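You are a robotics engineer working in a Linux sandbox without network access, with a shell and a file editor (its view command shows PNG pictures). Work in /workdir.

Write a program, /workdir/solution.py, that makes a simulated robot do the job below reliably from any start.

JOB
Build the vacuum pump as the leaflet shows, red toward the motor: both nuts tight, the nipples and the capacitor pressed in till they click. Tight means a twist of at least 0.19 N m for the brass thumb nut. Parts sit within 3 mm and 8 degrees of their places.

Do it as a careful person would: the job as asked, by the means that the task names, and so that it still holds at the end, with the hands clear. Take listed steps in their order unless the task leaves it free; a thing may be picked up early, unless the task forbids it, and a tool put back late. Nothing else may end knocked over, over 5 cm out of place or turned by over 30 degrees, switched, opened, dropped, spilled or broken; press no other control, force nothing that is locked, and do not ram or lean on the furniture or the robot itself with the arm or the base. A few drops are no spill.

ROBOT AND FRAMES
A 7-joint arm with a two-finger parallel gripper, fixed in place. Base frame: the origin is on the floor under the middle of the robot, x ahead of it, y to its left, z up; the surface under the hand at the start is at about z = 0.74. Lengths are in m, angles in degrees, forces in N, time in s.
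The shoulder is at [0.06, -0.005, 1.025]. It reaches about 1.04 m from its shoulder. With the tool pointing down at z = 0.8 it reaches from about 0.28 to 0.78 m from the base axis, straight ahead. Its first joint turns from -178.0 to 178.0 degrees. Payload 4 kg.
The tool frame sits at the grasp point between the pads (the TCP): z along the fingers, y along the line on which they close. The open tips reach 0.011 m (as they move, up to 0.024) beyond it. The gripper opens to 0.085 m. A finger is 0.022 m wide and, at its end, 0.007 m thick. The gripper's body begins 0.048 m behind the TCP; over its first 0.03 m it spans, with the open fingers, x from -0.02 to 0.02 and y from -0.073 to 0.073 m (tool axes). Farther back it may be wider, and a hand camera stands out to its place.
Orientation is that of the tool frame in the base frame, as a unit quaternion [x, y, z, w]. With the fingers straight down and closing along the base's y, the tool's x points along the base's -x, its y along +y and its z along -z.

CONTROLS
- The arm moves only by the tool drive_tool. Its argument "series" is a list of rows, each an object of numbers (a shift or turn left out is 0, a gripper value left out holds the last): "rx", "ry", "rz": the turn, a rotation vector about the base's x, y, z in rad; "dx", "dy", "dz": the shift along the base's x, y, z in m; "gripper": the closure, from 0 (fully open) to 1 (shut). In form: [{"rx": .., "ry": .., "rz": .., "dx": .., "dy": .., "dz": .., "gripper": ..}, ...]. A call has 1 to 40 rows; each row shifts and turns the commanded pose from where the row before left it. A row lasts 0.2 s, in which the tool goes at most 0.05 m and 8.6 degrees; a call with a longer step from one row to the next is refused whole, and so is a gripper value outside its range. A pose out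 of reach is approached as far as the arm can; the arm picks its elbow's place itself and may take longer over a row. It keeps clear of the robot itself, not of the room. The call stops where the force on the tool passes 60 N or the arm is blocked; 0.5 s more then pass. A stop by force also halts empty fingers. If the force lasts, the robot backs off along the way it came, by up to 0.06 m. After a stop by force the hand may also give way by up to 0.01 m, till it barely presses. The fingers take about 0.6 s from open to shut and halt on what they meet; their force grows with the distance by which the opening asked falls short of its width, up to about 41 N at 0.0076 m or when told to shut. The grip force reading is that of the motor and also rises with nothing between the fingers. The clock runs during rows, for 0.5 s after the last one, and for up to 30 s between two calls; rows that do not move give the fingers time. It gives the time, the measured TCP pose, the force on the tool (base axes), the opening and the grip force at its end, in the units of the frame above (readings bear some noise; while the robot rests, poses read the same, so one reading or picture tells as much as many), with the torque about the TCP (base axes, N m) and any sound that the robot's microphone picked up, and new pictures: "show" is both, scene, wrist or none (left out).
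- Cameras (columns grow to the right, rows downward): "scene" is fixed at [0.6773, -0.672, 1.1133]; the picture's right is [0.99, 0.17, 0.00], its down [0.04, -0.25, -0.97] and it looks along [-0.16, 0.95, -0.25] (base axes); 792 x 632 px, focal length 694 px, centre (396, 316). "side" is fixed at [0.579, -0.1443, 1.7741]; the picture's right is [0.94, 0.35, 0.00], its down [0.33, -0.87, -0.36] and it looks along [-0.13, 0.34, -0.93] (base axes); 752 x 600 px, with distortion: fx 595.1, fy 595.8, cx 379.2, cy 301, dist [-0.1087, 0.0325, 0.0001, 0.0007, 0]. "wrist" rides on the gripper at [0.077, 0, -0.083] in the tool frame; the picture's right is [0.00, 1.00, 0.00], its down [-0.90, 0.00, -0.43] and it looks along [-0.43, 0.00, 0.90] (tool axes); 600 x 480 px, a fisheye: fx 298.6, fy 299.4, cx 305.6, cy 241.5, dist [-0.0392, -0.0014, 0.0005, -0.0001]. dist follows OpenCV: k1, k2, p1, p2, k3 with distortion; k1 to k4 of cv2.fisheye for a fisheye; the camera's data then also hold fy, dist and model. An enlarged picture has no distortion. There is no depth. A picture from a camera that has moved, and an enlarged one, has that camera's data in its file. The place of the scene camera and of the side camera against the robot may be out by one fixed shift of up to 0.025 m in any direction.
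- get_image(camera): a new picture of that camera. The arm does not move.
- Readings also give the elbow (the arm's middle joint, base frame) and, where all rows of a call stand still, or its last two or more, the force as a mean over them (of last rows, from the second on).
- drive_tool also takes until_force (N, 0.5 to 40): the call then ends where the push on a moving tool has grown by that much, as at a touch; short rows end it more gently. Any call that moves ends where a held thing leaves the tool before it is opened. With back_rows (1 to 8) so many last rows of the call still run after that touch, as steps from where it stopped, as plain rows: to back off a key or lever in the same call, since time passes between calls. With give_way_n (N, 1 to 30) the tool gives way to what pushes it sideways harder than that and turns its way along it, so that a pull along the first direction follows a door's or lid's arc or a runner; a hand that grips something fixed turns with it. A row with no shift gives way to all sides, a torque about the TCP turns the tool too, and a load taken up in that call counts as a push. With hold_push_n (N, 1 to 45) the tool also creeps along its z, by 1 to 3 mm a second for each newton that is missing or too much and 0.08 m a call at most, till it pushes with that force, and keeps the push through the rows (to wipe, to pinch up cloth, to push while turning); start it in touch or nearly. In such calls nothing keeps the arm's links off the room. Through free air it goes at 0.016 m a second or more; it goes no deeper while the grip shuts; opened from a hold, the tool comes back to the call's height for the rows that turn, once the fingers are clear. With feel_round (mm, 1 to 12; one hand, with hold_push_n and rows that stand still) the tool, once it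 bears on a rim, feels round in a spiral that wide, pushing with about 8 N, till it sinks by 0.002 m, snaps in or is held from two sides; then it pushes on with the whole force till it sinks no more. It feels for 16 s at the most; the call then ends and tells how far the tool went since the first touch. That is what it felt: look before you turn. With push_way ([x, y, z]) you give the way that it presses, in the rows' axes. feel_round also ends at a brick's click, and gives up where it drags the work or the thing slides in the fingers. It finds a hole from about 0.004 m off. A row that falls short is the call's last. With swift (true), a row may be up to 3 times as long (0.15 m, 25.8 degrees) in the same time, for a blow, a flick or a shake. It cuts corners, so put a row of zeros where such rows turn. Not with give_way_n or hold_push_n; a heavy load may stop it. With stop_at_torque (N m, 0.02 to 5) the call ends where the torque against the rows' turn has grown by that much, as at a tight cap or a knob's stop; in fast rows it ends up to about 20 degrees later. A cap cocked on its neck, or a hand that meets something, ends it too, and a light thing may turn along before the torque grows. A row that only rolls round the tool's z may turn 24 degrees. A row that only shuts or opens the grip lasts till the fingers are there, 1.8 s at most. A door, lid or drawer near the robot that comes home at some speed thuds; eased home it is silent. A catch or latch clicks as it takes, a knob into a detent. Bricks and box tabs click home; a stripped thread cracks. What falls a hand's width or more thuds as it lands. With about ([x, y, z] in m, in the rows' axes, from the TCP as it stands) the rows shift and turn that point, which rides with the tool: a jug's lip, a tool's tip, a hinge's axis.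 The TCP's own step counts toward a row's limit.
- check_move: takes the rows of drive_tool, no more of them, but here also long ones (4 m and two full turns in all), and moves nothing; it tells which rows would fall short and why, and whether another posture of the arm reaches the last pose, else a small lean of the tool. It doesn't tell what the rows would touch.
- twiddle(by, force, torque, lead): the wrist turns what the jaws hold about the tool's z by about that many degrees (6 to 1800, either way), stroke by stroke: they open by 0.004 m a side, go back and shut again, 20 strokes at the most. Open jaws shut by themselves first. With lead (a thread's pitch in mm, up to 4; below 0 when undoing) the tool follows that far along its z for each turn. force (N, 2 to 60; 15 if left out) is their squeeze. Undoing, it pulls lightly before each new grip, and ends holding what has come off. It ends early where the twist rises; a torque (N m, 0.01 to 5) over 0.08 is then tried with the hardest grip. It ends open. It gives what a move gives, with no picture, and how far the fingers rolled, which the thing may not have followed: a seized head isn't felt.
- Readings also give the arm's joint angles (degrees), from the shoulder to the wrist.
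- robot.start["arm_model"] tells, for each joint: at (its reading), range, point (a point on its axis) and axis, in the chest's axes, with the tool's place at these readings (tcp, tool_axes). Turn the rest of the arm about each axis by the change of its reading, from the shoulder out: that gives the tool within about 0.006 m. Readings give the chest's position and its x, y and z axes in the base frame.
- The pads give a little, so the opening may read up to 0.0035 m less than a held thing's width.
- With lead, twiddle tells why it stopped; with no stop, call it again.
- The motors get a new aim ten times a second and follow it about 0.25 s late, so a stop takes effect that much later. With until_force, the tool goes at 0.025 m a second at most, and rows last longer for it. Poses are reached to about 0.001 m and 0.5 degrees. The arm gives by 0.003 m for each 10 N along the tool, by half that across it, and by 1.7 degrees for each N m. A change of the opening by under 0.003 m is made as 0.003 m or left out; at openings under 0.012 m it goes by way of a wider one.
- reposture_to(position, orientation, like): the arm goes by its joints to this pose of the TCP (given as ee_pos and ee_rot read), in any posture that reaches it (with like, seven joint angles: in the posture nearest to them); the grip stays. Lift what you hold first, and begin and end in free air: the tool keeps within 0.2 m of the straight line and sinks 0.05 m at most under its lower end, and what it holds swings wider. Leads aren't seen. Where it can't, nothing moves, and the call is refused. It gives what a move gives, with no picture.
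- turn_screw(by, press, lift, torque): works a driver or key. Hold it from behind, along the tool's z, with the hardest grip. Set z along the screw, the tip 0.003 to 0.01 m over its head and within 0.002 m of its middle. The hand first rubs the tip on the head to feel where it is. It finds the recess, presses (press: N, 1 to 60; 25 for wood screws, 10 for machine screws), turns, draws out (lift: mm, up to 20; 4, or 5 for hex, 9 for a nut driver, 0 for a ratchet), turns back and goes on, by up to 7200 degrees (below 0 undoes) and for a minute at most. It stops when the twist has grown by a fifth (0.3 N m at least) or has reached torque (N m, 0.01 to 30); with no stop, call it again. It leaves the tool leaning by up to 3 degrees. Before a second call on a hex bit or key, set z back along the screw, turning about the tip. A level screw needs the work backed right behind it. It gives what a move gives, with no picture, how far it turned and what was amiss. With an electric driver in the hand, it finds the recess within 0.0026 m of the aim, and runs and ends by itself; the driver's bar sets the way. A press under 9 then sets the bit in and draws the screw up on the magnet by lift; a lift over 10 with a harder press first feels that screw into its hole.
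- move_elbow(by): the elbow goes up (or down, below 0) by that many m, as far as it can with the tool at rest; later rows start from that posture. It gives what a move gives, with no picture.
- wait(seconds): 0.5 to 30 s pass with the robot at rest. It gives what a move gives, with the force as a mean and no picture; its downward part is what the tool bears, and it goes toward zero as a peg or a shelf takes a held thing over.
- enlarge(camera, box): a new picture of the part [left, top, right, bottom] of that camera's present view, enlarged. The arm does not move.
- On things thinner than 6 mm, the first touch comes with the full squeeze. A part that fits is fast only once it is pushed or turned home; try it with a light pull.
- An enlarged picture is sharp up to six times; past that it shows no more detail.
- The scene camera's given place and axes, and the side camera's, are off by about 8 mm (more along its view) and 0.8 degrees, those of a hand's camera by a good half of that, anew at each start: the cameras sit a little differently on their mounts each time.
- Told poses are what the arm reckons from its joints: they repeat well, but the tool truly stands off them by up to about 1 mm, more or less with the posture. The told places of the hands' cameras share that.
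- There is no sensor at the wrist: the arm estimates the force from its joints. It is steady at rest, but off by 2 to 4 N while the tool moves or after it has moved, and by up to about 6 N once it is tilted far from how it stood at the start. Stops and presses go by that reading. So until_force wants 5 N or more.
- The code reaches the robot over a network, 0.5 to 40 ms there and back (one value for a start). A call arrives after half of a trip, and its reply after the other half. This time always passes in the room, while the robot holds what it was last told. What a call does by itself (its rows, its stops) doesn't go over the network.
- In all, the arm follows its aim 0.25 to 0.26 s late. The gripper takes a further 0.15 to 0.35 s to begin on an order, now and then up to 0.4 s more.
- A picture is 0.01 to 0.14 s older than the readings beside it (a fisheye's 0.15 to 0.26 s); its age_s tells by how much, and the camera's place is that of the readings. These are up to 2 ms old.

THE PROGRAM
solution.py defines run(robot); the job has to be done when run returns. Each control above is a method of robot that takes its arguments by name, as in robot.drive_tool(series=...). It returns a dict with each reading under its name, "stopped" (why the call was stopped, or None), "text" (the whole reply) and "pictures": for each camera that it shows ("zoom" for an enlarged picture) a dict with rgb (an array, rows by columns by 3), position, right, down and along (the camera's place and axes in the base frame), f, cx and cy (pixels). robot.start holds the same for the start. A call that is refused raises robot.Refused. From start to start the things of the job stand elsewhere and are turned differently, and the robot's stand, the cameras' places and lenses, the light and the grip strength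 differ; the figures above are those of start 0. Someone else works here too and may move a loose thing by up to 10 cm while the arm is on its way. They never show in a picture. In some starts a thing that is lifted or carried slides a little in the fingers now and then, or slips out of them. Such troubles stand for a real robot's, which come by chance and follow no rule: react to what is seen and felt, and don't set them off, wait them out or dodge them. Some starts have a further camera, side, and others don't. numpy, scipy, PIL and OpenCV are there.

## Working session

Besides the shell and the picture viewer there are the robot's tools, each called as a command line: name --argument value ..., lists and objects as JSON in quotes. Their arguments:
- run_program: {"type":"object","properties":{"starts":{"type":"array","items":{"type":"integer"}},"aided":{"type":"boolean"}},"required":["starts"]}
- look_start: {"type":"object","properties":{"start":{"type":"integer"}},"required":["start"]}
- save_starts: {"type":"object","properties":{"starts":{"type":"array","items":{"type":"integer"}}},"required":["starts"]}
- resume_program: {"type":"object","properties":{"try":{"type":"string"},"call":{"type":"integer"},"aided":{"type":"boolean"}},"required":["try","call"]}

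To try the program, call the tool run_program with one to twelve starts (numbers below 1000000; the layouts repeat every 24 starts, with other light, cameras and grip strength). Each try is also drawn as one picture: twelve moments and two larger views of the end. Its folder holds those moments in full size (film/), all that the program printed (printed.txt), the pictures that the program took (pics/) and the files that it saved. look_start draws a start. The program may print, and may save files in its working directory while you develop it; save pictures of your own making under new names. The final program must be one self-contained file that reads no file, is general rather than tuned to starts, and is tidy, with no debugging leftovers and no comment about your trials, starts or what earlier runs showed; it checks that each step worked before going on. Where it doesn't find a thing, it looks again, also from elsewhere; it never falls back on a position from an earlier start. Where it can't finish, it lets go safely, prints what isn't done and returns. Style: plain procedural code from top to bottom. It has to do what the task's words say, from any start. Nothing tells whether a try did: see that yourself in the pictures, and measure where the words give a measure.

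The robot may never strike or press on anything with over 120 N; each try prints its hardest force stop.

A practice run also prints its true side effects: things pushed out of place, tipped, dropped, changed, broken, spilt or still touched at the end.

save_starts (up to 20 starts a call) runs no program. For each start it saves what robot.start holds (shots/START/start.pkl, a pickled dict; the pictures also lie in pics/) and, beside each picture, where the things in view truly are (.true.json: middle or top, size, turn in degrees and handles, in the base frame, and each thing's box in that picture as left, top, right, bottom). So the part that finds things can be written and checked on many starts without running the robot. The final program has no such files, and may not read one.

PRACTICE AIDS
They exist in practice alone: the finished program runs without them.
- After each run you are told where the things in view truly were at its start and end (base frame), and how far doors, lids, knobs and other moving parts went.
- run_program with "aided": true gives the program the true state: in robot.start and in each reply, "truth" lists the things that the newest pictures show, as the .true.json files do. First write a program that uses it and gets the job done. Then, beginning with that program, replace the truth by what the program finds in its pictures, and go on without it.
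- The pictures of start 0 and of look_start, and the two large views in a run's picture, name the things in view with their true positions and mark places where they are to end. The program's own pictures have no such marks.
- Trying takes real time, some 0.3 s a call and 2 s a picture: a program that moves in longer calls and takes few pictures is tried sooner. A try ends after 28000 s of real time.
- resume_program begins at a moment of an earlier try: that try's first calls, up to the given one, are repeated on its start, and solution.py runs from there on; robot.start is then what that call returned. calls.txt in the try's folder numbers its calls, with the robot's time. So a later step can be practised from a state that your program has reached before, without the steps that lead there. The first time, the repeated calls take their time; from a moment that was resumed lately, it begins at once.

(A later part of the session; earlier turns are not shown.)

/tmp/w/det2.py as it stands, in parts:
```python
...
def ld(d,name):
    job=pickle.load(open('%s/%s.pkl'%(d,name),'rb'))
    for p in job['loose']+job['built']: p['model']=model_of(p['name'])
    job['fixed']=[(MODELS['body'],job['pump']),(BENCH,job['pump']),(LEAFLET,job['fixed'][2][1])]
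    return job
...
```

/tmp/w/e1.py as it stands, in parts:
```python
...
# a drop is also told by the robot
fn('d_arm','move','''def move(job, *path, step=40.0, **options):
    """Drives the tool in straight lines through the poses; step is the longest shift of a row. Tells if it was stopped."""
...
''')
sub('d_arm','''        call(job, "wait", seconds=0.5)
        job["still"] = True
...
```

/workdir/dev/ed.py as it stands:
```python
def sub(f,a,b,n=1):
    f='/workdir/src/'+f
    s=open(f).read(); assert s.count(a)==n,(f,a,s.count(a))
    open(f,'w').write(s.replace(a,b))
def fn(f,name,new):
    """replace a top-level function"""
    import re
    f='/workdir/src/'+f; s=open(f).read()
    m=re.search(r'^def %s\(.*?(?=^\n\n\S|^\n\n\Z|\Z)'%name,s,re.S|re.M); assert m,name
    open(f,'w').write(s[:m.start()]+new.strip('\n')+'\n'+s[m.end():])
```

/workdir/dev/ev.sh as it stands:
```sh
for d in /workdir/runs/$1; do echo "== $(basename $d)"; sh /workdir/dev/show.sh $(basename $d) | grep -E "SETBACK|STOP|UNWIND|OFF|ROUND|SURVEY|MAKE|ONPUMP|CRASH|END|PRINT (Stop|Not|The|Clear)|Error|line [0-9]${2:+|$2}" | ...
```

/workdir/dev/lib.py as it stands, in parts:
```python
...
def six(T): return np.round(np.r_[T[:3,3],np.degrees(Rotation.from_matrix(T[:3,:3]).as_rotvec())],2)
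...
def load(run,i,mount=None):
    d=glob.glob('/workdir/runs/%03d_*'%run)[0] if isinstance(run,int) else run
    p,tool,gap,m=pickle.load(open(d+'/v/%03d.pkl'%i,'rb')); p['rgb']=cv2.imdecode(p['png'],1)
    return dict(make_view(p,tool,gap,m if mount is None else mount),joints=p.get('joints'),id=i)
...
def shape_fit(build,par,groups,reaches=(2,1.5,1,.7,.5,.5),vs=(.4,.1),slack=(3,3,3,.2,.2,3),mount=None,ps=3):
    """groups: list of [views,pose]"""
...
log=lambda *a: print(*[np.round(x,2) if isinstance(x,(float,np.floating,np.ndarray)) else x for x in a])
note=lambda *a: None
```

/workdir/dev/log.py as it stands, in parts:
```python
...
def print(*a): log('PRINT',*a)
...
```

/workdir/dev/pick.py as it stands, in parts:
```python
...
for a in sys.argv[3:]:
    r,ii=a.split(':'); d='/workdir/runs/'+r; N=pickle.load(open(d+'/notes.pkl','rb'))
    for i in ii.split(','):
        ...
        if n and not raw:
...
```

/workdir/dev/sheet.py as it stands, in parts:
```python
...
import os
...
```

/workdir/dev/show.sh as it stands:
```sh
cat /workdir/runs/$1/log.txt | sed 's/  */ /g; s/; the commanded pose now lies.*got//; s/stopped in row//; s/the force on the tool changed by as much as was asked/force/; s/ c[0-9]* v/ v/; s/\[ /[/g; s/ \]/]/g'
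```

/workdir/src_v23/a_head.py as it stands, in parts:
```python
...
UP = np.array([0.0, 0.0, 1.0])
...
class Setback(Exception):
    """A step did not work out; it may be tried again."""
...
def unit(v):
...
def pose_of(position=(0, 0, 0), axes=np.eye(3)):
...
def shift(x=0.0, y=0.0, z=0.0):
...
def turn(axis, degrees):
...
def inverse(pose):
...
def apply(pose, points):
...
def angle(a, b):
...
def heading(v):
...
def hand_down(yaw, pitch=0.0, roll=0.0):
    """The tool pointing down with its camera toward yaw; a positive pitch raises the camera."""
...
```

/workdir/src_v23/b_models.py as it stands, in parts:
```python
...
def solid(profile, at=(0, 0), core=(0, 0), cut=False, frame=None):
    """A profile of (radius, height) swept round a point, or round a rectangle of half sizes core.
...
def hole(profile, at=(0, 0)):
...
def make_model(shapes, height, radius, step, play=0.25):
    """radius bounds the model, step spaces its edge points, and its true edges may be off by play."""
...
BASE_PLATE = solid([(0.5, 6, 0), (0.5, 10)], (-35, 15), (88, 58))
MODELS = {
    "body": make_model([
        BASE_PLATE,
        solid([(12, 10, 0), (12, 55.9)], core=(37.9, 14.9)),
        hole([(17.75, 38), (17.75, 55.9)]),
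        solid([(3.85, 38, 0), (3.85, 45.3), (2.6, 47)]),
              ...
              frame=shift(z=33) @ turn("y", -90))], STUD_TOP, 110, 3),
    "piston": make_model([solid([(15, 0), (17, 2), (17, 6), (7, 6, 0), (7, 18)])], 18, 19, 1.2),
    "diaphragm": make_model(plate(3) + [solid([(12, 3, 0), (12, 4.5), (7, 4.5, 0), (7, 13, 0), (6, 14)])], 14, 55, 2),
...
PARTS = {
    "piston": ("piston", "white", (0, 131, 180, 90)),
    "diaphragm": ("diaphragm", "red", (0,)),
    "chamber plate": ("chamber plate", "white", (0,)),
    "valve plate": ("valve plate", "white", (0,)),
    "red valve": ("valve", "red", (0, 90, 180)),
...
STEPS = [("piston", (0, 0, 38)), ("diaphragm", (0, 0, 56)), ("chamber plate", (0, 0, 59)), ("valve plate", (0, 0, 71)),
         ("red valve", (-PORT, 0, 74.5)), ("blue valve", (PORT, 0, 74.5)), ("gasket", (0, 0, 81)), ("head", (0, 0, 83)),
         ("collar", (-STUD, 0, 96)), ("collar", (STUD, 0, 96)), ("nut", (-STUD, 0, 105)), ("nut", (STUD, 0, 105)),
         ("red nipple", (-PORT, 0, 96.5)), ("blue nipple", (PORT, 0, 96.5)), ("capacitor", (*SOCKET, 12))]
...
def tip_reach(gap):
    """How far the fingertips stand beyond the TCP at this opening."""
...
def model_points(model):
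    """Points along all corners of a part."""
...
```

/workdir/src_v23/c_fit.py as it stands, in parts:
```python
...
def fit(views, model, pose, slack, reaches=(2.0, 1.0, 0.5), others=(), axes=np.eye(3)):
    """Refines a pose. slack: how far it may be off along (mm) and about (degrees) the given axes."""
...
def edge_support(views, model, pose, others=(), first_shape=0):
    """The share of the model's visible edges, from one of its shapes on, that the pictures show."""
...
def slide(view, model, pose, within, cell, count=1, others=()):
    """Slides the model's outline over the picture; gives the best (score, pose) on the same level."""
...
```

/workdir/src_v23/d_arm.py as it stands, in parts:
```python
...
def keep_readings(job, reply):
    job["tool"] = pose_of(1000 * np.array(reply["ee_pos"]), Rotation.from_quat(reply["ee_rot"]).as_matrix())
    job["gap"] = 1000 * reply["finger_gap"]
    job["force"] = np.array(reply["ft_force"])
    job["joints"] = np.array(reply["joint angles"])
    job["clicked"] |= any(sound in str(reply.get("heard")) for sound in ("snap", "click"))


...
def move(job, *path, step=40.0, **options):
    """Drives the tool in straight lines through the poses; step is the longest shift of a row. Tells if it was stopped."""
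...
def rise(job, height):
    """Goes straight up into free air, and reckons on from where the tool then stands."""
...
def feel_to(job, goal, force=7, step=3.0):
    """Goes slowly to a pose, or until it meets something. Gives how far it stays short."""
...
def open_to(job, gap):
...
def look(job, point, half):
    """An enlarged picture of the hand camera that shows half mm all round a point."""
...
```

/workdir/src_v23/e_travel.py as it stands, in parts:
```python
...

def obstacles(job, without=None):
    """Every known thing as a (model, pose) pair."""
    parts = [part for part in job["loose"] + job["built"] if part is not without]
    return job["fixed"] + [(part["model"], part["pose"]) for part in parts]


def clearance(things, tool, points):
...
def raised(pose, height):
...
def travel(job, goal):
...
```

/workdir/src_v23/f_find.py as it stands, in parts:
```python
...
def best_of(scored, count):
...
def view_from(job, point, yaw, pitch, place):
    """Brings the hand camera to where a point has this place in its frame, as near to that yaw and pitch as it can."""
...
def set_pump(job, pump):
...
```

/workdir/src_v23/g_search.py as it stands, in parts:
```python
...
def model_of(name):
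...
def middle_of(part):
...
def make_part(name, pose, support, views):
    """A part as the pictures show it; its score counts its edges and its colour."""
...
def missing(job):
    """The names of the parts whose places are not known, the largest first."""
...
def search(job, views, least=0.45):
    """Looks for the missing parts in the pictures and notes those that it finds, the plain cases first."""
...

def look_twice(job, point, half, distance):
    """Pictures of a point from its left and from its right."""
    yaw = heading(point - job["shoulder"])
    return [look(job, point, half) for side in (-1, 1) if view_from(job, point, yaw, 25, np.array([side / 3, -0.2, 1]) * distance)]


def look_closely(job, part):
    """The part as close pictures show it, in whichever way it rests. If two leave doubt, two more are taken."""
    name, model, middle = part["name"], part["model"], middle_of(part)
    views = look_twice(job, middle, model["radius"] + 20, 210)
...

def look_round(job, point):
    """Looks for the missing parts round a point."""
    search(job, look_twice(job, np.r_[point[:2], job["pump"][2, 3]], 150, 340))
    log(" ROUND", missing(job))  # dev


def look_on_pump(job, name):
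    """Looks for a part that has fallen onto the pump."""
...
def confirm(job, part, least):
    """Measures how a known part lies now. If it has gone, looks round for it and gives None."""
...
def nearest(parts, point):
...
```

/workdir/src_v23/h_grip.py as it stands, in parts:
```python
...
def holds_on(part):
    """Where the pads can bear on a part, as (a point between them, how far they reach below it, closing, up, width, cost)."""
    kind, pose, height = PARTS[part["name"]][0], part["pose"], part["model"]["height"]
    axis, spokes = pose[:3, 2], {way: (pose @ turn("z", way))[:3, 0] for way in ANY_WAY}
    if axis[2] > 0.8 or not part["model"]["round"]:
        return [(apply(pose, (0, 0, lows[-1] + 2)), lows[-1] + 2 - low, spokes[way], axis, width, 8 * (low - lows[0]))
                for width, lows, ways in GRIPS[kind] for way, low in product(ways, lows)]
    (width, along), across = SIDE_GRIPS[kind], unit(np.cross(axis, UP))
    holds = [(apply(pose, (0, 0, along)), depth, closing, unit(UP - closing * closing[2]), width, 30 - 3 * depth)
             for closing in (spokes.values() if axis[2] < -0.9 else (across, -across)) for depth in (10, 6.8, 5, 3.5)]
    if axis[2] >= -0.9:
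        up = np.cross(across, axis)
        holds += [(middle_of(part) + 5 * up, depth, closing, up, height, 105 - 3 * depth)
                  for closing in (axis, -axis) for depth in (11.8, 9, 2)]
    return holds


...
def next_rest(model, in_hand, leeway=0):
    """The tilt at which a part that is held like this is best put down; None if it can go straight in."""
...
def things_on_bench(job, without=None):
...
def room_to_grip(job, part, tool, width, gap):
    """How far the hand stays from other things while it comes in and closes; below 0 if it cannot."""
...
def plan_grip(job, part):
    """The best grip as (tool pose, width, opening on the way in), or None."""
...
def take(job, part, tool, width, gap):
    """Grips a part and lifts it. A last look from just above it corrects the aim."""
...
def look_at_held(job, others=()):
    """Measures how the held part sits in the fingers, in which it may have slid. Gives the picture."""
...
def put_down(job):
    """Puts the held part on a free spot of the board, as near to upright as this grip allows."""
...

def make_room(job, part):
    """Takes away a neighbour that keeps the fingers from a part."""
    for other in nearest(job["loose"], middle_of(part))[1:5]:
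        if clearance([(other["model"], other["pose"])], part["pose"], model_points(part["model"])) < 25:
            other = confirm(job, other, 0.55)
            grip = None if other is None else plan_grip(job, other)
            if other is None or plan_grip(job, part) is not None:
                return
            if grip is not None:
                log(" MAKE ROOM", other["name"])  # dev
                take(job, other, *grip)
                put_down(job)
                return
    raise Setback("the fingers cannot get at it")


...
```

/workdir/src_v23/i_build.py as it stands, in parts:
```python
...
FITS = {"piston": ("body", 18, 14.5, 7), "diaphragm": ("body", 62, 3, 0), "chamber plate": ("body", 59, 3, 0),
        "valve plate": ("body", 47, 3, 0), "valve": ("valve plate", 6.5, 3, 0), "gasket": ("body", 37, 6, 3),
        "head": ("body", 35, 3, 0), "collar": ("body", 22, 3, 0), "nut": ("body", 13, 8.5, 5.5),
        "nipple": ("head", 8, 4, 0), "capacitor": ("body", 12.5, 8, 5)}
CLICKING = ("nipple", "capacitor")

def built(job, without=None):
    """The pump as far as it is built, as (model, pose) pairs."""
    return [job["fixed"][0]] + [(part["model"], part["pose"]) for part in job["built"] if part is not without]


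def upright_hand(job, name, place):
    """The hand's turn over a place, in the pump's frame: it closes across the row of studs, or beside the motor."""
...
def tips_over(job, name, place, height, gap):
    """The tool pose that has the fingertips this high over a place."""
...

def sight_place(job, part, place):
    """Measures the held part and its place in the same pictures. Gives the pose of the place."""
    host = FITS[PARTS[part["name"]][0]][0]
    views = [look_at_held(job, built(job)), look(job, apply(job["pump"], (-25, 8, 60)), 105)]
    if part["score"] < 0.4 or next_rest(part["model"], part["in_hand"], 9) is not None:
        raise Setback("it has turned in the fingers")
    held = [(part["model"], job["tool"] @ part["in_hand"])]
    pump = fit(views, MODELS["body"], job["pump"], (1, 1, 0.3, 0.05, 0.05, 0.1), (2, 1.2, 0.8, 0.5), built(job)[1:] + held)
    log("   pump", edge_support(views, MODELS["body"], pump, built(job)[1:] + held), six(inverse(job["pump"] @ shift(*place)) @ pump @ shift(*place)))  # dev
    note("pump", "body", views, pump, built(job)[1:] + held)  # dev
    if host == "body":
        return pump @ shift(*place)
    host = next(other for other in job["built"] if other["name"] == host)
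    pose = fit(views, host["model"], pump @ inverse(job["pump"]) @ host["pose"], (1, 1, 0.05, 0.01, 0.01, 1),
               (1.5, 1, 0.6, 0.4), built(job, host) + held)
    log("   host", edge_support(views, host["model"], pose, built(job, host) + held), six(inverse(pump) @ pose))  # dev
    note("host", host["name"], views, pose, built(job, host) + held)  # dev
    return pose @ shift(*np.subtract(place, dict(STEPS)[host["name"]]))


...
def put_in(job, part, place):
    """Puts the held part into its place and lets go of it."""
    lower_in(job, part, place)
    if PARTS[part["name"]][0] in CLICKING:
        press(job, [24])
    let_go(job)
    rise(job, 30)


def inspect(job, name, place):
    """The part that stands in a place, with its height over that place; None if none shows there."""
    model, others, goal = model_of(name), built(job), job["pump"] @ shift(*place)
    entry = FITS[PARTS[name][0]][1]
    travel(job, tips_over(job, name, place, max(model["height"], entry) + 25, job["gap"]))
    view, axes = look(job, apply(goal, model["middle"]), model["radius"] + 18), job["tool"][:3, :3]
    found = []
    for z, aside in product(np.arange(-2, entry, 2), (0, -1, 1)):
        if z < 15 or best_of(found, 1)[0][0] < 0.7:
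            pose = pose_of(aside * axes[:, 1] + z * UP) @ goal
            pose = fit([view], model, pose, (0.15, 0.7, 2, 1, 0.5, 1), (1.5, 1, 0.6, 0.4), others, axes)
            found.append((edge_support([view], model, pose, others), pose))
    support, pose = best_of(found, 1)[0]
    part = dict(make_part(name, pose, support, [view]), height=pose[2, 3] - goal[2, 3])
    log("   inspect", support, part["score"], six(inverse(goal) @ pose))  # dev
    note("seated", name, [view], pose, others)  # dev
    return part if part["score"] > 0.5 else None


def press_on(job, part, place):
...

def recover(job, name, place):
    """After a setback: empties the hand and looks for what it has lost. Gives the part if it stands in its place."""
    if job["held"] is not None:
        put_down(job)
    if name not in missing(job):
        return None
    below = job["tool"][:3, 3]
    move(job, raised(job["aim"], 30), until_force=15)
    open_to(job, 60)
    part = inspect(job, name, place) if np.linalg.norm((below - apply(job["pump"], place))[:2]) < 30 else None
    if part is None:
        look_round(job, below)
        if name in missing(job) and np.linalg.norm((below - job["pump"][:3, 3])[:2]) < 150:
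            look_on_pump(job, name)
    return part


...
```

```bash
cd /workdir && sed -i "s/fn('d_arm'/fn('d_arm.py'/; s/sub('d_arm'/sub('d_arm.py'/" /tmp/w/e1.py && cat >> /tmp/w/e1.py <<'EOF'
fn('i_build.py','sight_place','''def sight_pump(job, views, held=()):
    """Adds a picture of the whole pump to the views and measures the pump in them.

    If the board has slid on the table, all that is known to be on it is moved along.
    """
    body, before, others = MODELS["body"], job["pump"], built(job)[1:] + list(held)
    views.append(look(job, apply(before, (-25, 8, 60)), 105))
    starts = [(0.1, before)] + [(0, pose) for _, pose in slide(views[-1], body, before, 15, 0.5, 2, others)]
    found = []
    for bonus, pose in starts:
        pose = fit(views, body, pose, (1, 1, 0.3, 0.05, 0.05, 0.1), (2, 1.2, 0.8, 0.5), others)
        found.append((edge_support(views, body, pose, others) + bonus, pose))
    pump = best_of(found, 1)[0][1]
    log("   pump", [round(s, 2) for s, _ in found], six(inverse(before) @ pump))  # dev
    note("pump", "body", views, pump, others)  # dev
    if np.linalg.norm(pump[:2, 3] - before[:2, 3]) > 1.5:
        log("   SLID")  # dev
        set_pump(job, raised(pump, before[2, 3] - pump[2, 3]))
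        for part in job["loose"] + job["built"]:
            part["pose"] = job["pump"] @ inverse(before) @ part["pose"]
    return pump


def sight_place(job, part, place):
    """Measures the held part and its place in the same pictures. Gives the pose of the place."""
    host, views = FITS[PARTS[part["name"]][0]][0], [look_at_held(job, built(job))]
    if part["score"] < 0.4 or next_rest(part["model"], part["in_hand"], 9) is not None:
        raise Setback("it has turned in the fingers")
    held = [(part["model"], job["tool"] @ part["in_hand"])]
    pump = sight_pump(job, views, held)
    if host == "body":
        return pump @ shift(*place)
    host = next(other for other in job["built"] if other["name"] == host)
    pose = fit(views, host["model"], pump @ inverse(job["pump"]) @ host["pose"], (1, 1, 0.05, 0.01, 0.01, 1),
               (1.5, 1, 0.6, 0.4), built(job, host) + held)
    log("   host", edge_support(views, host["model"], pose, built(job, host) + held), six(inverse(pump) @ pose))  # dev
    note("host", host["name"], views, pose, built(job, host) + held)  # dev
    return pose @ shift(*np.subtract(place, dict(STEPS)[host["name"]]))
''')
fn('i_build.py','inspect','''def inspect(job, name, place):
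    """The part that stands in a place, with its height over that place; None if none shows there."""
    model, entry = model_of(name), FITS[PARTS[name][0]][1]
    travel(job, tips_over(job, name, place, max(model["height"], entry) + 25, job["gap"]))
    view, axes = look(job, apply(job["pump"], place + model["middle"]), model["radius"] + 18), job["tool"][:3, :3]
    goal = sight_pump(job, [view]) @ shift(*place)
    found, others = [], built(job)
    for z, aside in product(np.arange(-2, entry, 2), (0, -1, 1)):
        if z < 15 or best_of(found, 1)[0][0] < 0.7:
            pose = pose_of(aside * axes[:, 1] + z * UP) @ goal
            pose = fit([view], model, pose, (0.15, 0.7, 2, 1, 0.5, 1), (1.5, 1, 0.6, 0.4), others, axes)
            found.append((edge_support([view], model, pose, others), pose))
    support, pose = best_of(found, 1)[0]
    part = dict(make_part(name, pose, support, [view]), height=pose[2, 3] - goal[2, 3])
    part["pose"] = job["pump"] @ shift(*place) @ inverse(goal) @ pose
    log("   inspect", support, part["score"], six(inverse(goal) @ pose))  # dev
    note("seated", name, [view], pose, others)  # dev
    return part if part["score"] > 0.5 else None
''')
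sub('i_build.py','"capacitor": ("body", 12.5, 8, 5)','"capacitor": ("body", 12.5, 10, 5)')
EOF
python3 /tmp/w/e1.py; cat /tmp/w/det2.py | head -30; sed -n 40,70p dev/lib.py
```

```text
exec(open('/workdir/dev/lib.py').read())
def ld(d,name):
    job=pickle.load(open('%s/%s.pkl'%(d,name),'rb'))
    for p in job['loose']+job['built']: p['model']=model_of(p['name'])
    job['fixed']=[(MODELS['body'],job['pump']),(BENCH,job['pump']),(LEAFLET,job['fixed'][2][1])]
    return job
def rel(job,p): return '%s %.2f t%d %s'%(p['name'],p['score'],angle(p['pose'][:3,2],UP),np.round(apply(inverse(job['pump']),middle_of(p))))
if __name__=='__main__':
    d='/workdir/runs/015_start3'; print(sorted(os.listdir(d))[:40])
    job=ld(d,'setback8_0'); V=[load(d,i) for i in (79,80)]; print(missing(job))
    P=plans_of(job,V); n=len(job['loose']); search(job,V); print([rel(job,p) for p in job['loose'][n:]])
    sheet([(p['rgb']*(0.35+0.65*p['unknown'][...,None])).astype(np.uint8) for p in P],'/tmp/w/a.png',2,520)
    d=glob.glob('/workdir/runs/%03d_*'%run)[0] if isinstance(run,int) else run
    p,tool,gap,m=pickle.load(open(d+'/v/%03d.pkl'%i,'rb')); p['rgb']=cv2.imdecode(p['png'],1)
    return dict(make_view(p,tool,gap,m if mount is None else mount),joints=p.get('joints'),id=i)
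def outline_all(model,eye):
    global inside
    keep=inside; inside=lambda s,p,m=0: np.zeros(p.shape[:-1],bool)
    try: return outline(model,eye)
    finally: inside=keep
def shape_fit(build,par,groups,reaches=(2,1.5,1,.7,.5,.5),vs=(.4,.1),slack=(3,3,3,.2,.2,3),mount=None,ps=3):
    """groups: list of [views,pose]"""
    keys=list(par); nv=sum(len(g[0]) for g in groups); K=len(keys); G=len(groups)
    N=K+6+6*G+6*nv; D=np.zeros((nv,6))
    st=np.r_[[1/ps**2]*K,[1/25]*3+[3000]*3 if mount is not None else [1e12]*6,np.tile(1/np.r_[slack[:3],np.radians(slack[3:])]**2,G),np.tile(30/np.r_[[vs[0]]*3,[np.radians(vs[1])]*3]**2,nv)]
    for reach in reaches:
        M=build(**par); Ms=[build(**{**par,k:par[k]+1e-5}) for k in keys]; found=[]; j=0
        for gi,(V,P0) in enumerate(groups):
          fr=pose_of(apply(P0,M['middle']))
          for v in V:
            P=fr@twist(D[j])@inverse(fr)@P0
            eye=apply(inverse(P),v['camera'][:3,3]); pa,ta,na=outline_all(M,eye); pv,_,_=edges_in_view(v,M,P)
            S={tuple(x) for x in pv}; m=np.array([tuple(x) in S for x in pa])
            px,nr=edge_pixels(v,P,pa[m],ta[m]); span=max(3,reach/mm_per_pixel(v,fr[:3,3]))
            J=np.zeros((m.sum(),N))
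            for k,Mk in enumerate(Ms):
                pk=outline_all(Mk,eye)[0]
                if len(pk)==len(pa): J[:,k]=((project(v,apply(P,pk[m]))-px)*nr).sum(1)/1e-5
            R=pixel_rates(v,apply(P,pa[m]),nr,fr)
            J[:,K:K+6]=-pixel_rates(v,apply(P,pa[m]),nr,v['tool'])
            J[:,K+6+6*gi:K+12+6*gi]=R; J[:,K+6+6*G+6*j:K+12+6*G+6*j]=R
            found.append((J,*find_steps(v,px,nr,span),np.full(m.sum(),span))); j+=1
        c=solve_steps(*map(np.concatenate,zip(*found)),st,np.r_[np.zeros(K+6+6*G),D.ravel()])
```

```bash
cd /workdir && cat > /tmp/w/t1.py <<'EOF'
__name__='x'; exec(open('/tmp/w/det2.py').read())
log=print; note=lambda *a:0
d='/workdir/runs/023_start48'
for a,b in [(132,133),(144,145),(146,147),(160,161),(176,177),(137,137),(136,136)]:
    job=ld(d,'job14'); look=lambda *x: load(d,b)
    t=time.time(); v=load(d,a)
    held=[(MODELS['capacitor'],v['tool']@shift(z=tip_reach(25)+25)@turn('x',180))] if a!=b else []
    sight_pump(job,[v],held); print(a,round(time.time()-t,1))
EOF
python3 /tmp/w/t1.py
```

```text
   pump [np.float64(0.71), np.float64(0.62), np.float64(0.23)] [ 0.21  0.5   0.04  0.01  0.01 -0.14]
132 1.1
   pump [np.float64(0.29), np.float64(0.25), np.float64(0.24)] [-1.28  0.03  0.01 -0.    0.   -0.01]
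144 1.1
   pump [np.float64(0.3), np.float64(0.61), np.float64(0.12)] [-2.88  4.07  0.08  0.02  0.02  0.01]
   SLID
146 1.1
   pump [np.float64(0.41), np.float64(0.65), np.float64(0.22)] [-2.6   4.17  0.19  0.01  0.05  0.  ]
   SLID
160 1.1
   pump [np.float64(0.44), np.float64(0.65), np.float64(0.25)] [-2.69  4.15  0.18  0.01  0.05  0.04]
   SLID
176 1.1
   pump [np.float64(0.64), np.float64(0.55), np.float64(0.2)] [ 0.12  1.05 -0.14 -0.02 -0.01 -0.11]
137 0.9
   pump [np.float64(0.63), np.float64(0.53), np.float64(0.15)] [ 0.19  0.67 -0.17 -0.01  0.   -0.14]
136 0.9
```

```bash
cd /workdir && cat > /tmp/w/t2.py <<'EOF'
__name__='x'; exec(open('/tmp/w/det2.py').read())
np.set_printoptions(legacy='1.25')
log=print; note=lambda *a:0
d='/workdir/runs/023_start48'
travel=lambda *a:0
for a in (136,137,138,184):
    job=ld(d,'job14'); look=lambda *x: load(d,a); job['tool']=load(d,a)['tool']
    inspect(job,*STEPS[14])
EOF
python3 /tmp/w/t2.py
```

```text
   pump [0.63, 0.53, 0.15] [ 0.19  0.67 -0.17 -0.01  0.   -0.14]
   inspect 0.88293771368006 0.88293771368006 [-0.63  0.35  5.27 -0.76  0.54  0.01]
   pump [0.64, 0.55, 0.2] [ 0.12  1.05 -0.14 -0.02 -0.01 -0.11]
   inspect 0.8332260244949298 0.8332260244949298 [-0.65  0.15  0.21 -1.13  0.14  0.01]
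   pump [0.62, 0.53, 0.19] [ 0.13  1.19 -0.01 -0.01  0.   -0.11]
   inspect 0.8392794143020837 0.8392794143020837 [-0.66  0.13  0.12 -1.07  0.13  0.01]
   pump [0.33, 0.5, 0.19] [-2.65  3.51  0.23  0.01  0.04  0.  ]
   SLID
   inspect 0.9179112941403932 0.9179112941403932 [-0.22  0.28 10.21 -0.25  0.01 -0.  ]
```

```bash
cd /workdir && for d in runs/02[0-3]_*; do sh dev/show.sh $(basename $d) | awk -v r=$(basename $d) '/STEP/{s=$5" "$6} /inspect/{ if ($5<0.78) print r, s, $0}'; done | cut -c1-140
```

```text
020_start2 piston  [142 v30] inspect 0.71 0.71 [0.05 0.2 9.72 -0.17 -0.21 -0.]
020_start2 capacitor  [948 v148] inspect 0.34 0.34 [-0.88 0. 4.95 -0.24 -0.71 -0.01]
020_start3 red nipple [626 v107] inspect 0.75 0.75 [0.14 0.34 -0.26 0.94 -0.09 -0.]
020_start3 blue nipple [733 v121] inspect 0.74 0.74 [0.06 -0.01 -0.19 -0.36 0.45 0.]
020_start3 blue nipple [750 v122] inspect 0.75 0.75 [0.05 -0.32 -0.93 -0.54 0.36 -0.]
020_start6 piston  [146 v31] inspect 0.82 0.71 [0.02 -0.07 -0.07 0.11 -0.56 -0.02]
020_start8 piston  [144 v30] inspect 0.67 0.67 [0.01 0.48 9.61 0.22 0.09 0.]
020_start8 piston  [158 v31] inspect 0.84 0.72 [0.07 0.48 0.5 -0.02 -0.38 0.]
021_start10 red nipple [653 v118] inspect 0.71 0.71 [0.09 0.66 -0.28 0.75 -0.03 -0.]
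021_start10 blue nipple [765 v132] inspect 0.77 0.77 [0.13 1.17 1.57 0.22 0.27 0.01]
021_start3 blue nipple [790 v131] inspect 0.74 0.74 [0.02 0.23 -0.05 0.29 0.35 0.01]
021_start3 blue nipple [806 v132] inspect 0.77 0.77 [0.06 1.34 -0.86 0.75 0.33 0.01]
021_start8 piston  [138 v30] inspect 0.66 0.66 [0.04 0.41 9.28 0.02 0.23 0.]
021_start8 piston  [150 v31] inspect 0.86 0.75 [0.11 0.44 0.18 -0.05 -0.39 0.]
022_start25 piston  [133 v28] inspect 0.45 0.45 [0.07 0.27 13.37 -1.05 -0.27 0.02]
022_start26 piston  [139 v28] inspect 0.63 0.63 [0.01 1.62 5.49 -1. -0.23 0.01]
022_start4 piston  [140 v28] inspect 0.46 0.46 [-0.13 0.53 12.27 -0.69 0.81 -0.02]
023_start48 capacitor  [1213 v136] inspect 0.77 0.77 [0.02 -0.02 4.1 -1.64 0.05 0.]
023_start48 capacitor  [1229 v137] inspect 0.37 0.37 [0.02 -0.05 -2.46 -0.18 -0.33 -0.]
023_start48 capacitor  [1235 v138] inspect 0.35 0.35 [0.23 0.08 -2.52 0.1 -0.94 0.01]
023_start48 capacitor  [1488 v184] inspect 0.45 0.45 [-2.43 0.2 2.22 0.56 -0.21 0.02]
023_start48 capacitor  [1495 v185] inspect 0.41 0.41 [-2.31 0.12 2.24 0.35 -0.17 0.01]
023_start49 piston  [160 v37] inspect 0.75 0.75 [0.03 -0. 9.98 -0. 0. -0.]
023_start50 capacitor  [1354 v156] inspect 0.77 0.77 [-0.26 0.07 -0.77 -1.29 -0.58 -0.05]
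023_start53 blue nipple [1172 v138] inspect 0.77 0.77 [0.13 0.4 -1.03 -0.83 0.27 -0.01]
```

```bash
cd /workdir && cat > /tmp/w/e2.py <<'EOF'
exec(open('/workdir/dev/ed.py').read())
sub('d_arm.py','''    job["clicked"] |= any(sound in str(reply.get("heard")) for sound in ("snap", "click"))
''','''    heard = str(reply.get("heard"))
    job["clicked"] = "pop" not in heard and (job["clicked"] or "snap" in heard or "click" in heard)
''')
sub('i_build.py','''    return part if part["score"] > 0.5 else None''','''    return part if part["score"] > (0.25 if job["clicked"] else 0.53) else None''')
sub('i_build.py','''    """Puts the held part into its place and lets go of it."""
''','''    """Puts the held part into its place and lets go of it."""
    job["clicked"] = False
''')
fn('i_build.py','recover','''def recover(job, name, place):
    """After a setback: empties the hand and looks for what it has lost. Gives the part if it stands in its place."""
    if job["held"] is not None:
        put_down(job)
    if name in missing(job):
        move(job, raised(job["aim"], 30), until_force=15)
        open_to(job, 60)
        if np.linalg.norm((job["tool"][:3, 3] - apply(job["pump"], place))[:2]) > 50:
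            look_round(job, job["tool"][:3, 3])
    part = inspect(job, name, place) if name in missing(job) else None
    if part is None and name in missing(job):
        look_on_pump(job, name)
        if name in missing(job):
            look_round(job, apply(job["pump"], place))
    return part
''')
fn('g_search.py','look_twice','''def look_twice(job, point, half, distance):
    """Pictures of a point from its left and its right, or else from where the pump does not hide it."""
    yaw, stations = heading(point - job["shoulder"]), []
    for pitch, side in product((25, 0, 45), (-1, 1)):
        place = np.array([side / 3, -0.2, 1]) * distance
        ray = np.outer(range(20, 150, 8), unit((hand_down(yaw, pitch) @ job["camera"])[:3, :3] @ -place))
        stations.append((min(8, clearance(built(job), pose_of(point), ray)), pitch, place))
    return [look(job, point, half) for _, pitch, place in best_of(stations, 2) if view_from(job, point, yaw, pitch, place)]
''')
fn('g_search.py','look_round','''def look_round(job, point):
    """Looks for the missing parts round a point; near the pump, also from behind it."""
    point, yaw = np.r_[point[:2], job["pump"][2, 3]], heading(point - job["shoulder"])
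    stations = [(25, -1), (25, 1), (0, 1), (0, -1)][:4 if np.linalg.norm(point - job["pump"][:3, 3]) < 150 else 2]
    search(job, [look(job, point, 150) for pitch, side in stations if view_from(job, point, yaw, pitch, (110 * side, -70, 340))])
    log(" ROUND", missing(job))  # dev
''')
s=open('/workdir/src/i_build.py').read()
b='''def built(job, without=None):
    """The pump as far as it is built, as (model, pose) pairs."""
    return [job["fixed"][0]] + [(part["model"], part["pose"]) for part in job["built"] if part is not without]


'''
sub('i_build.py',b,'')
sub('e_travel.py','def obstacles(',b+'def obstacles(')
sub('h_grip.py','''    if axis[2] >= -0.9:
        up =''','''    if axis[2] >= -0.9 and kind != "piston":
        up =''')
fn('h_grip.py','make_room','''def drag_clear(job, part):
    """Drags a part into the open, with the shut fingertips on its top."""
    top = np.r_[middle_of(part)[:2], apply(part["pose"], model_points(part["model"]))[:, 2].max()]
    away, drags = unit(top - apply(job["pump"], (*BASE_PLATE["at"], 0))), []
    for way, yaw in product(range(0, 360, 30), (0, -30, 30, -60, 60, 90)):
        pull = apply(turn("z", way), (35, 0, 0))
        tool = pose_of(top + tip_reach(0) * UP) @ hand_down(heading(top - job["shoulder"]) + yaw)
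        if all(room_to_grip(job, part, pose_of(share * pull) @ tool, 0, 0) > 0 for share in (0, 0.5, 1)):
            room = clearance(things_on_bench(job, part), pose_of(top + 10 * UP), np.outer((0.5, 1), pull))
            drags.append((room + 0.2 * pull @ away, tool, pull))
    if not drags:
        raise Setback("the fingers cannot get at it")
    _, tool, pull = best_of(drags, 1)[0]
    log(" MAKE DRAG", part["name"], pull @ job["pump"][:3, :3])  # dev
    open_to(job, 0)
    travel(job, raised(tool, 25))
    move(job, raised(tool, 8), step=5)
    feel_to(job, raised(tool, 1 - min(part["model"]["height"], 10)), 8)
    move(job, pose_of(pull) @ job["aim"], step=3, hold_push_n=7)
    job["aim"], part["pose"] = job["tool"], pose_of(pull) @ part["pose"]
    rise(job, 30)
    open_to(job, 60)


def make_room(job, part):
    """Takes away a neighbour that keeps the fingers from a part, or else drags the part clear."""
    for other in nearest(job["loose"], middle_of(part))[1:5]:
        if clearance([(other["model"], other["pose"])], part["pose"], model_points(part["model"])) < 25:
            other = confirm(job, other, 0.55)
            grip = None if other is None else plan_grip(job, other)
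            if other is None or plan_grip(job, part) is not None:
                return
            if grip is not None:
                log(" MAKE ROOM", other["name"])  # dev
                take(job, other, *grip)
                put_down(job)
                return
    drag_clear(job, part)
''')
EOF
python3 /tmp/w/e2.py; python3 dev/pick.py 420 4 022_start25:31,32,33,34
```

```text
(no output)
```

View /tmp/w/a.png

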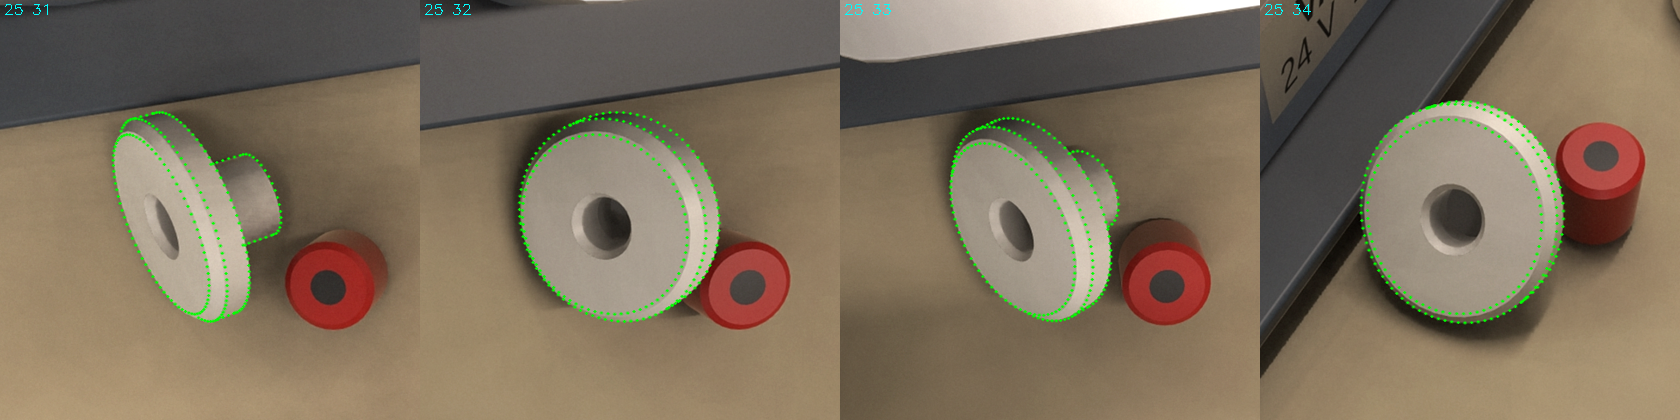

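```bash
cd /workdir && sed -n 70,90p dev/lib.py; cat > /tmp/w/t3.py <<'EOF'
__name__='x'; exec(open('/tmp/w/det2.py').read())
d='/workdir/runs/022_start25'; N=pickle.load(open(d+'/notes.pkl','rb'))
n=[n for n in N if 31 in n[2]][0]; V=[load(d,i) for i in n[2]]
def build(r0,z1,h0,h1,hz): return make_model([solid([(r0, 0), (17, z1), (17, 6), (7, 6, 0), (7, 18)]),hole([(h0,0),(h1,hz),(h1,10,0)])], 18, 19, 1.2)
G=[[V,n[3]]]; par=dict(r0=15.2,z1=1.6,h0=5.4,h1=4.2,hz=1.3)
r=shape_fit(build,par,G,slack=(3,3,3,5,5,5)); print(r,par)
M=build(**par); print(edge_support(V,M,G[0][1]),[edge_support([v],M,fit([v],M,G[0][1],(1,1,1,1,1,1))) for v in V], angle(G[0][1][:3,2],UP))
EOF
python3 /tmp/w/t3.py 2>&1 | cut -c1-300 | tail -5
```

```text
        c=solve_steps(*map(np.concatenate,zip(*found)),st,np.r_[np.zeros(K+6+6*G),D.ravel()])
        for k,key in enumerate(keys): par[key]+=c[k]
        D+=c[K+6+6*G:].reshape(-1,6)
        for gi,g in enumerate(groups):
            fr=pose_of(apply(g[1],M['middle'])); g[1]=fr@twist(c[K+6+6*gi:K+12+6*gi])@inverse(fr)@g[1]
        if mount is not None:
            mount=twist(c[K:K+6])@mount
            for g in groups:
                for v in g[0]: v['camera']=v['tool']@mount@inverse(v['tool'])@v['told']
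    print({k:round(float(x),2) for k,x in par.items()},[six(g[1]) for g in groups],'viewdev',np.round(D[:,:3].std(0),2))
    return build(**par),mount,D
SHORT={'pump gasket':'gasket','pump head':'head','steel collar':'collar','brass thumb nut':'nut','red hose nipple':'red nipple','blue hose nipple':'blue nipple','motor capacitor':'capacitor','pump body':'body'}
def truth(s):
    T={}
    for f in glob.glob('/workdir/shots/%d/pics/000_*.true.json'%(s%24)):
        for t in json.load(open(f))['things']: T[(SHORT.get(t['name'],t['name']),tuple(t['centre']))]=t
    return [(k[0],1000*np.array(k[1]),t) for k,t in T.items()]
def crop(view,model,pose,size=300,others=(),draw=True,gain=1.0,margin=1.35):
    c=project(view,apply(pose,model['middle'])); h=model['radius']*margin/mm_per_pixel(view,pose[:3,3]); k=size/2/h
    v=dict(view,f=view['f']*k,centre=(view['centre']-c)*k+size/2)
    v['rgb']=cv2.warpAffine(view['rgb'],np.array([[k,0,size/2-c[0]*k],[0,k,size/2-c[1]*k]]),(size,size),flags=cv2.INTER_CUBIC)
       [ 4.48449619, 10.0002    ,  0.        ]]), 'at': array([0., 0.]), 'core': array([0., 0.]), 'cut': True, 'frame': None}], 'height': 18, 'radius': 19, 'step': 1.2, 'play': 0.25, 'middle': array([0., 0., 9.]), 'round': True}, None, array([[-0.05480135, -0.05575063,  0.00167003,  0.0000284 ,  0.0
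       [-0.03596527, -0.08684883, -0.01764083, -0.00002027, -0.00004138,  0.00001167],
       [ 0.04870707,  0.06667156, -0.07052607, -0.00003168, -0.0000364 , -0.00000231],
       [ 0.04205981,  0.07592789,  0.08649717,  0.00002355,  0.00001916,  0.00000746]])) {'r0': np.float64(15.570694017797106), 'z1': np.float64(1.6162700033161823), 'h0': np.float64(5.522107462819719), 'h1': np.float64(4.4844961861082515), 'hz': np.float64(1.4602867798923442)}
0.8905743119780128 [np.float64(0.8459829934492186), np.float64(0.9167116392842111), np.float64(0.8883930721695629), np.float64(0.9011106369255256)] 130.68775794865942
```

```bash
cd /workdir && cat > /tmp/w/e3.py <<'EOF'
exec(open('/workdir/dev/ed.py').read())
sub('b_models.py','''make_model([solid([(15, 0), (17, 2), (17, 6), (7, 6, 0), (7, 18)])], 18, 19, 1.2),''','''make_model([solid([(15.55, 0), (17, 1.6), (17, 6), (7, 6, 0), (7, 18)]),
                          hole([(5.5, 0), (4.5, 1.45), (4.5, 10, 0)])], 18, 19, 1.2),''')
EOF
python3 /tmp/w/e3.py; sed -i 's/ONPUMP|/ONPUMP|SLID|/' dev/ev.sh; sh dev/mk.sh skip; echo 'STRESS=0.4; LIMIT=1900' >> solution.py; rm -rf runs/01[0-9]_*/v runs/00*/v
```

```text
(no output)
```

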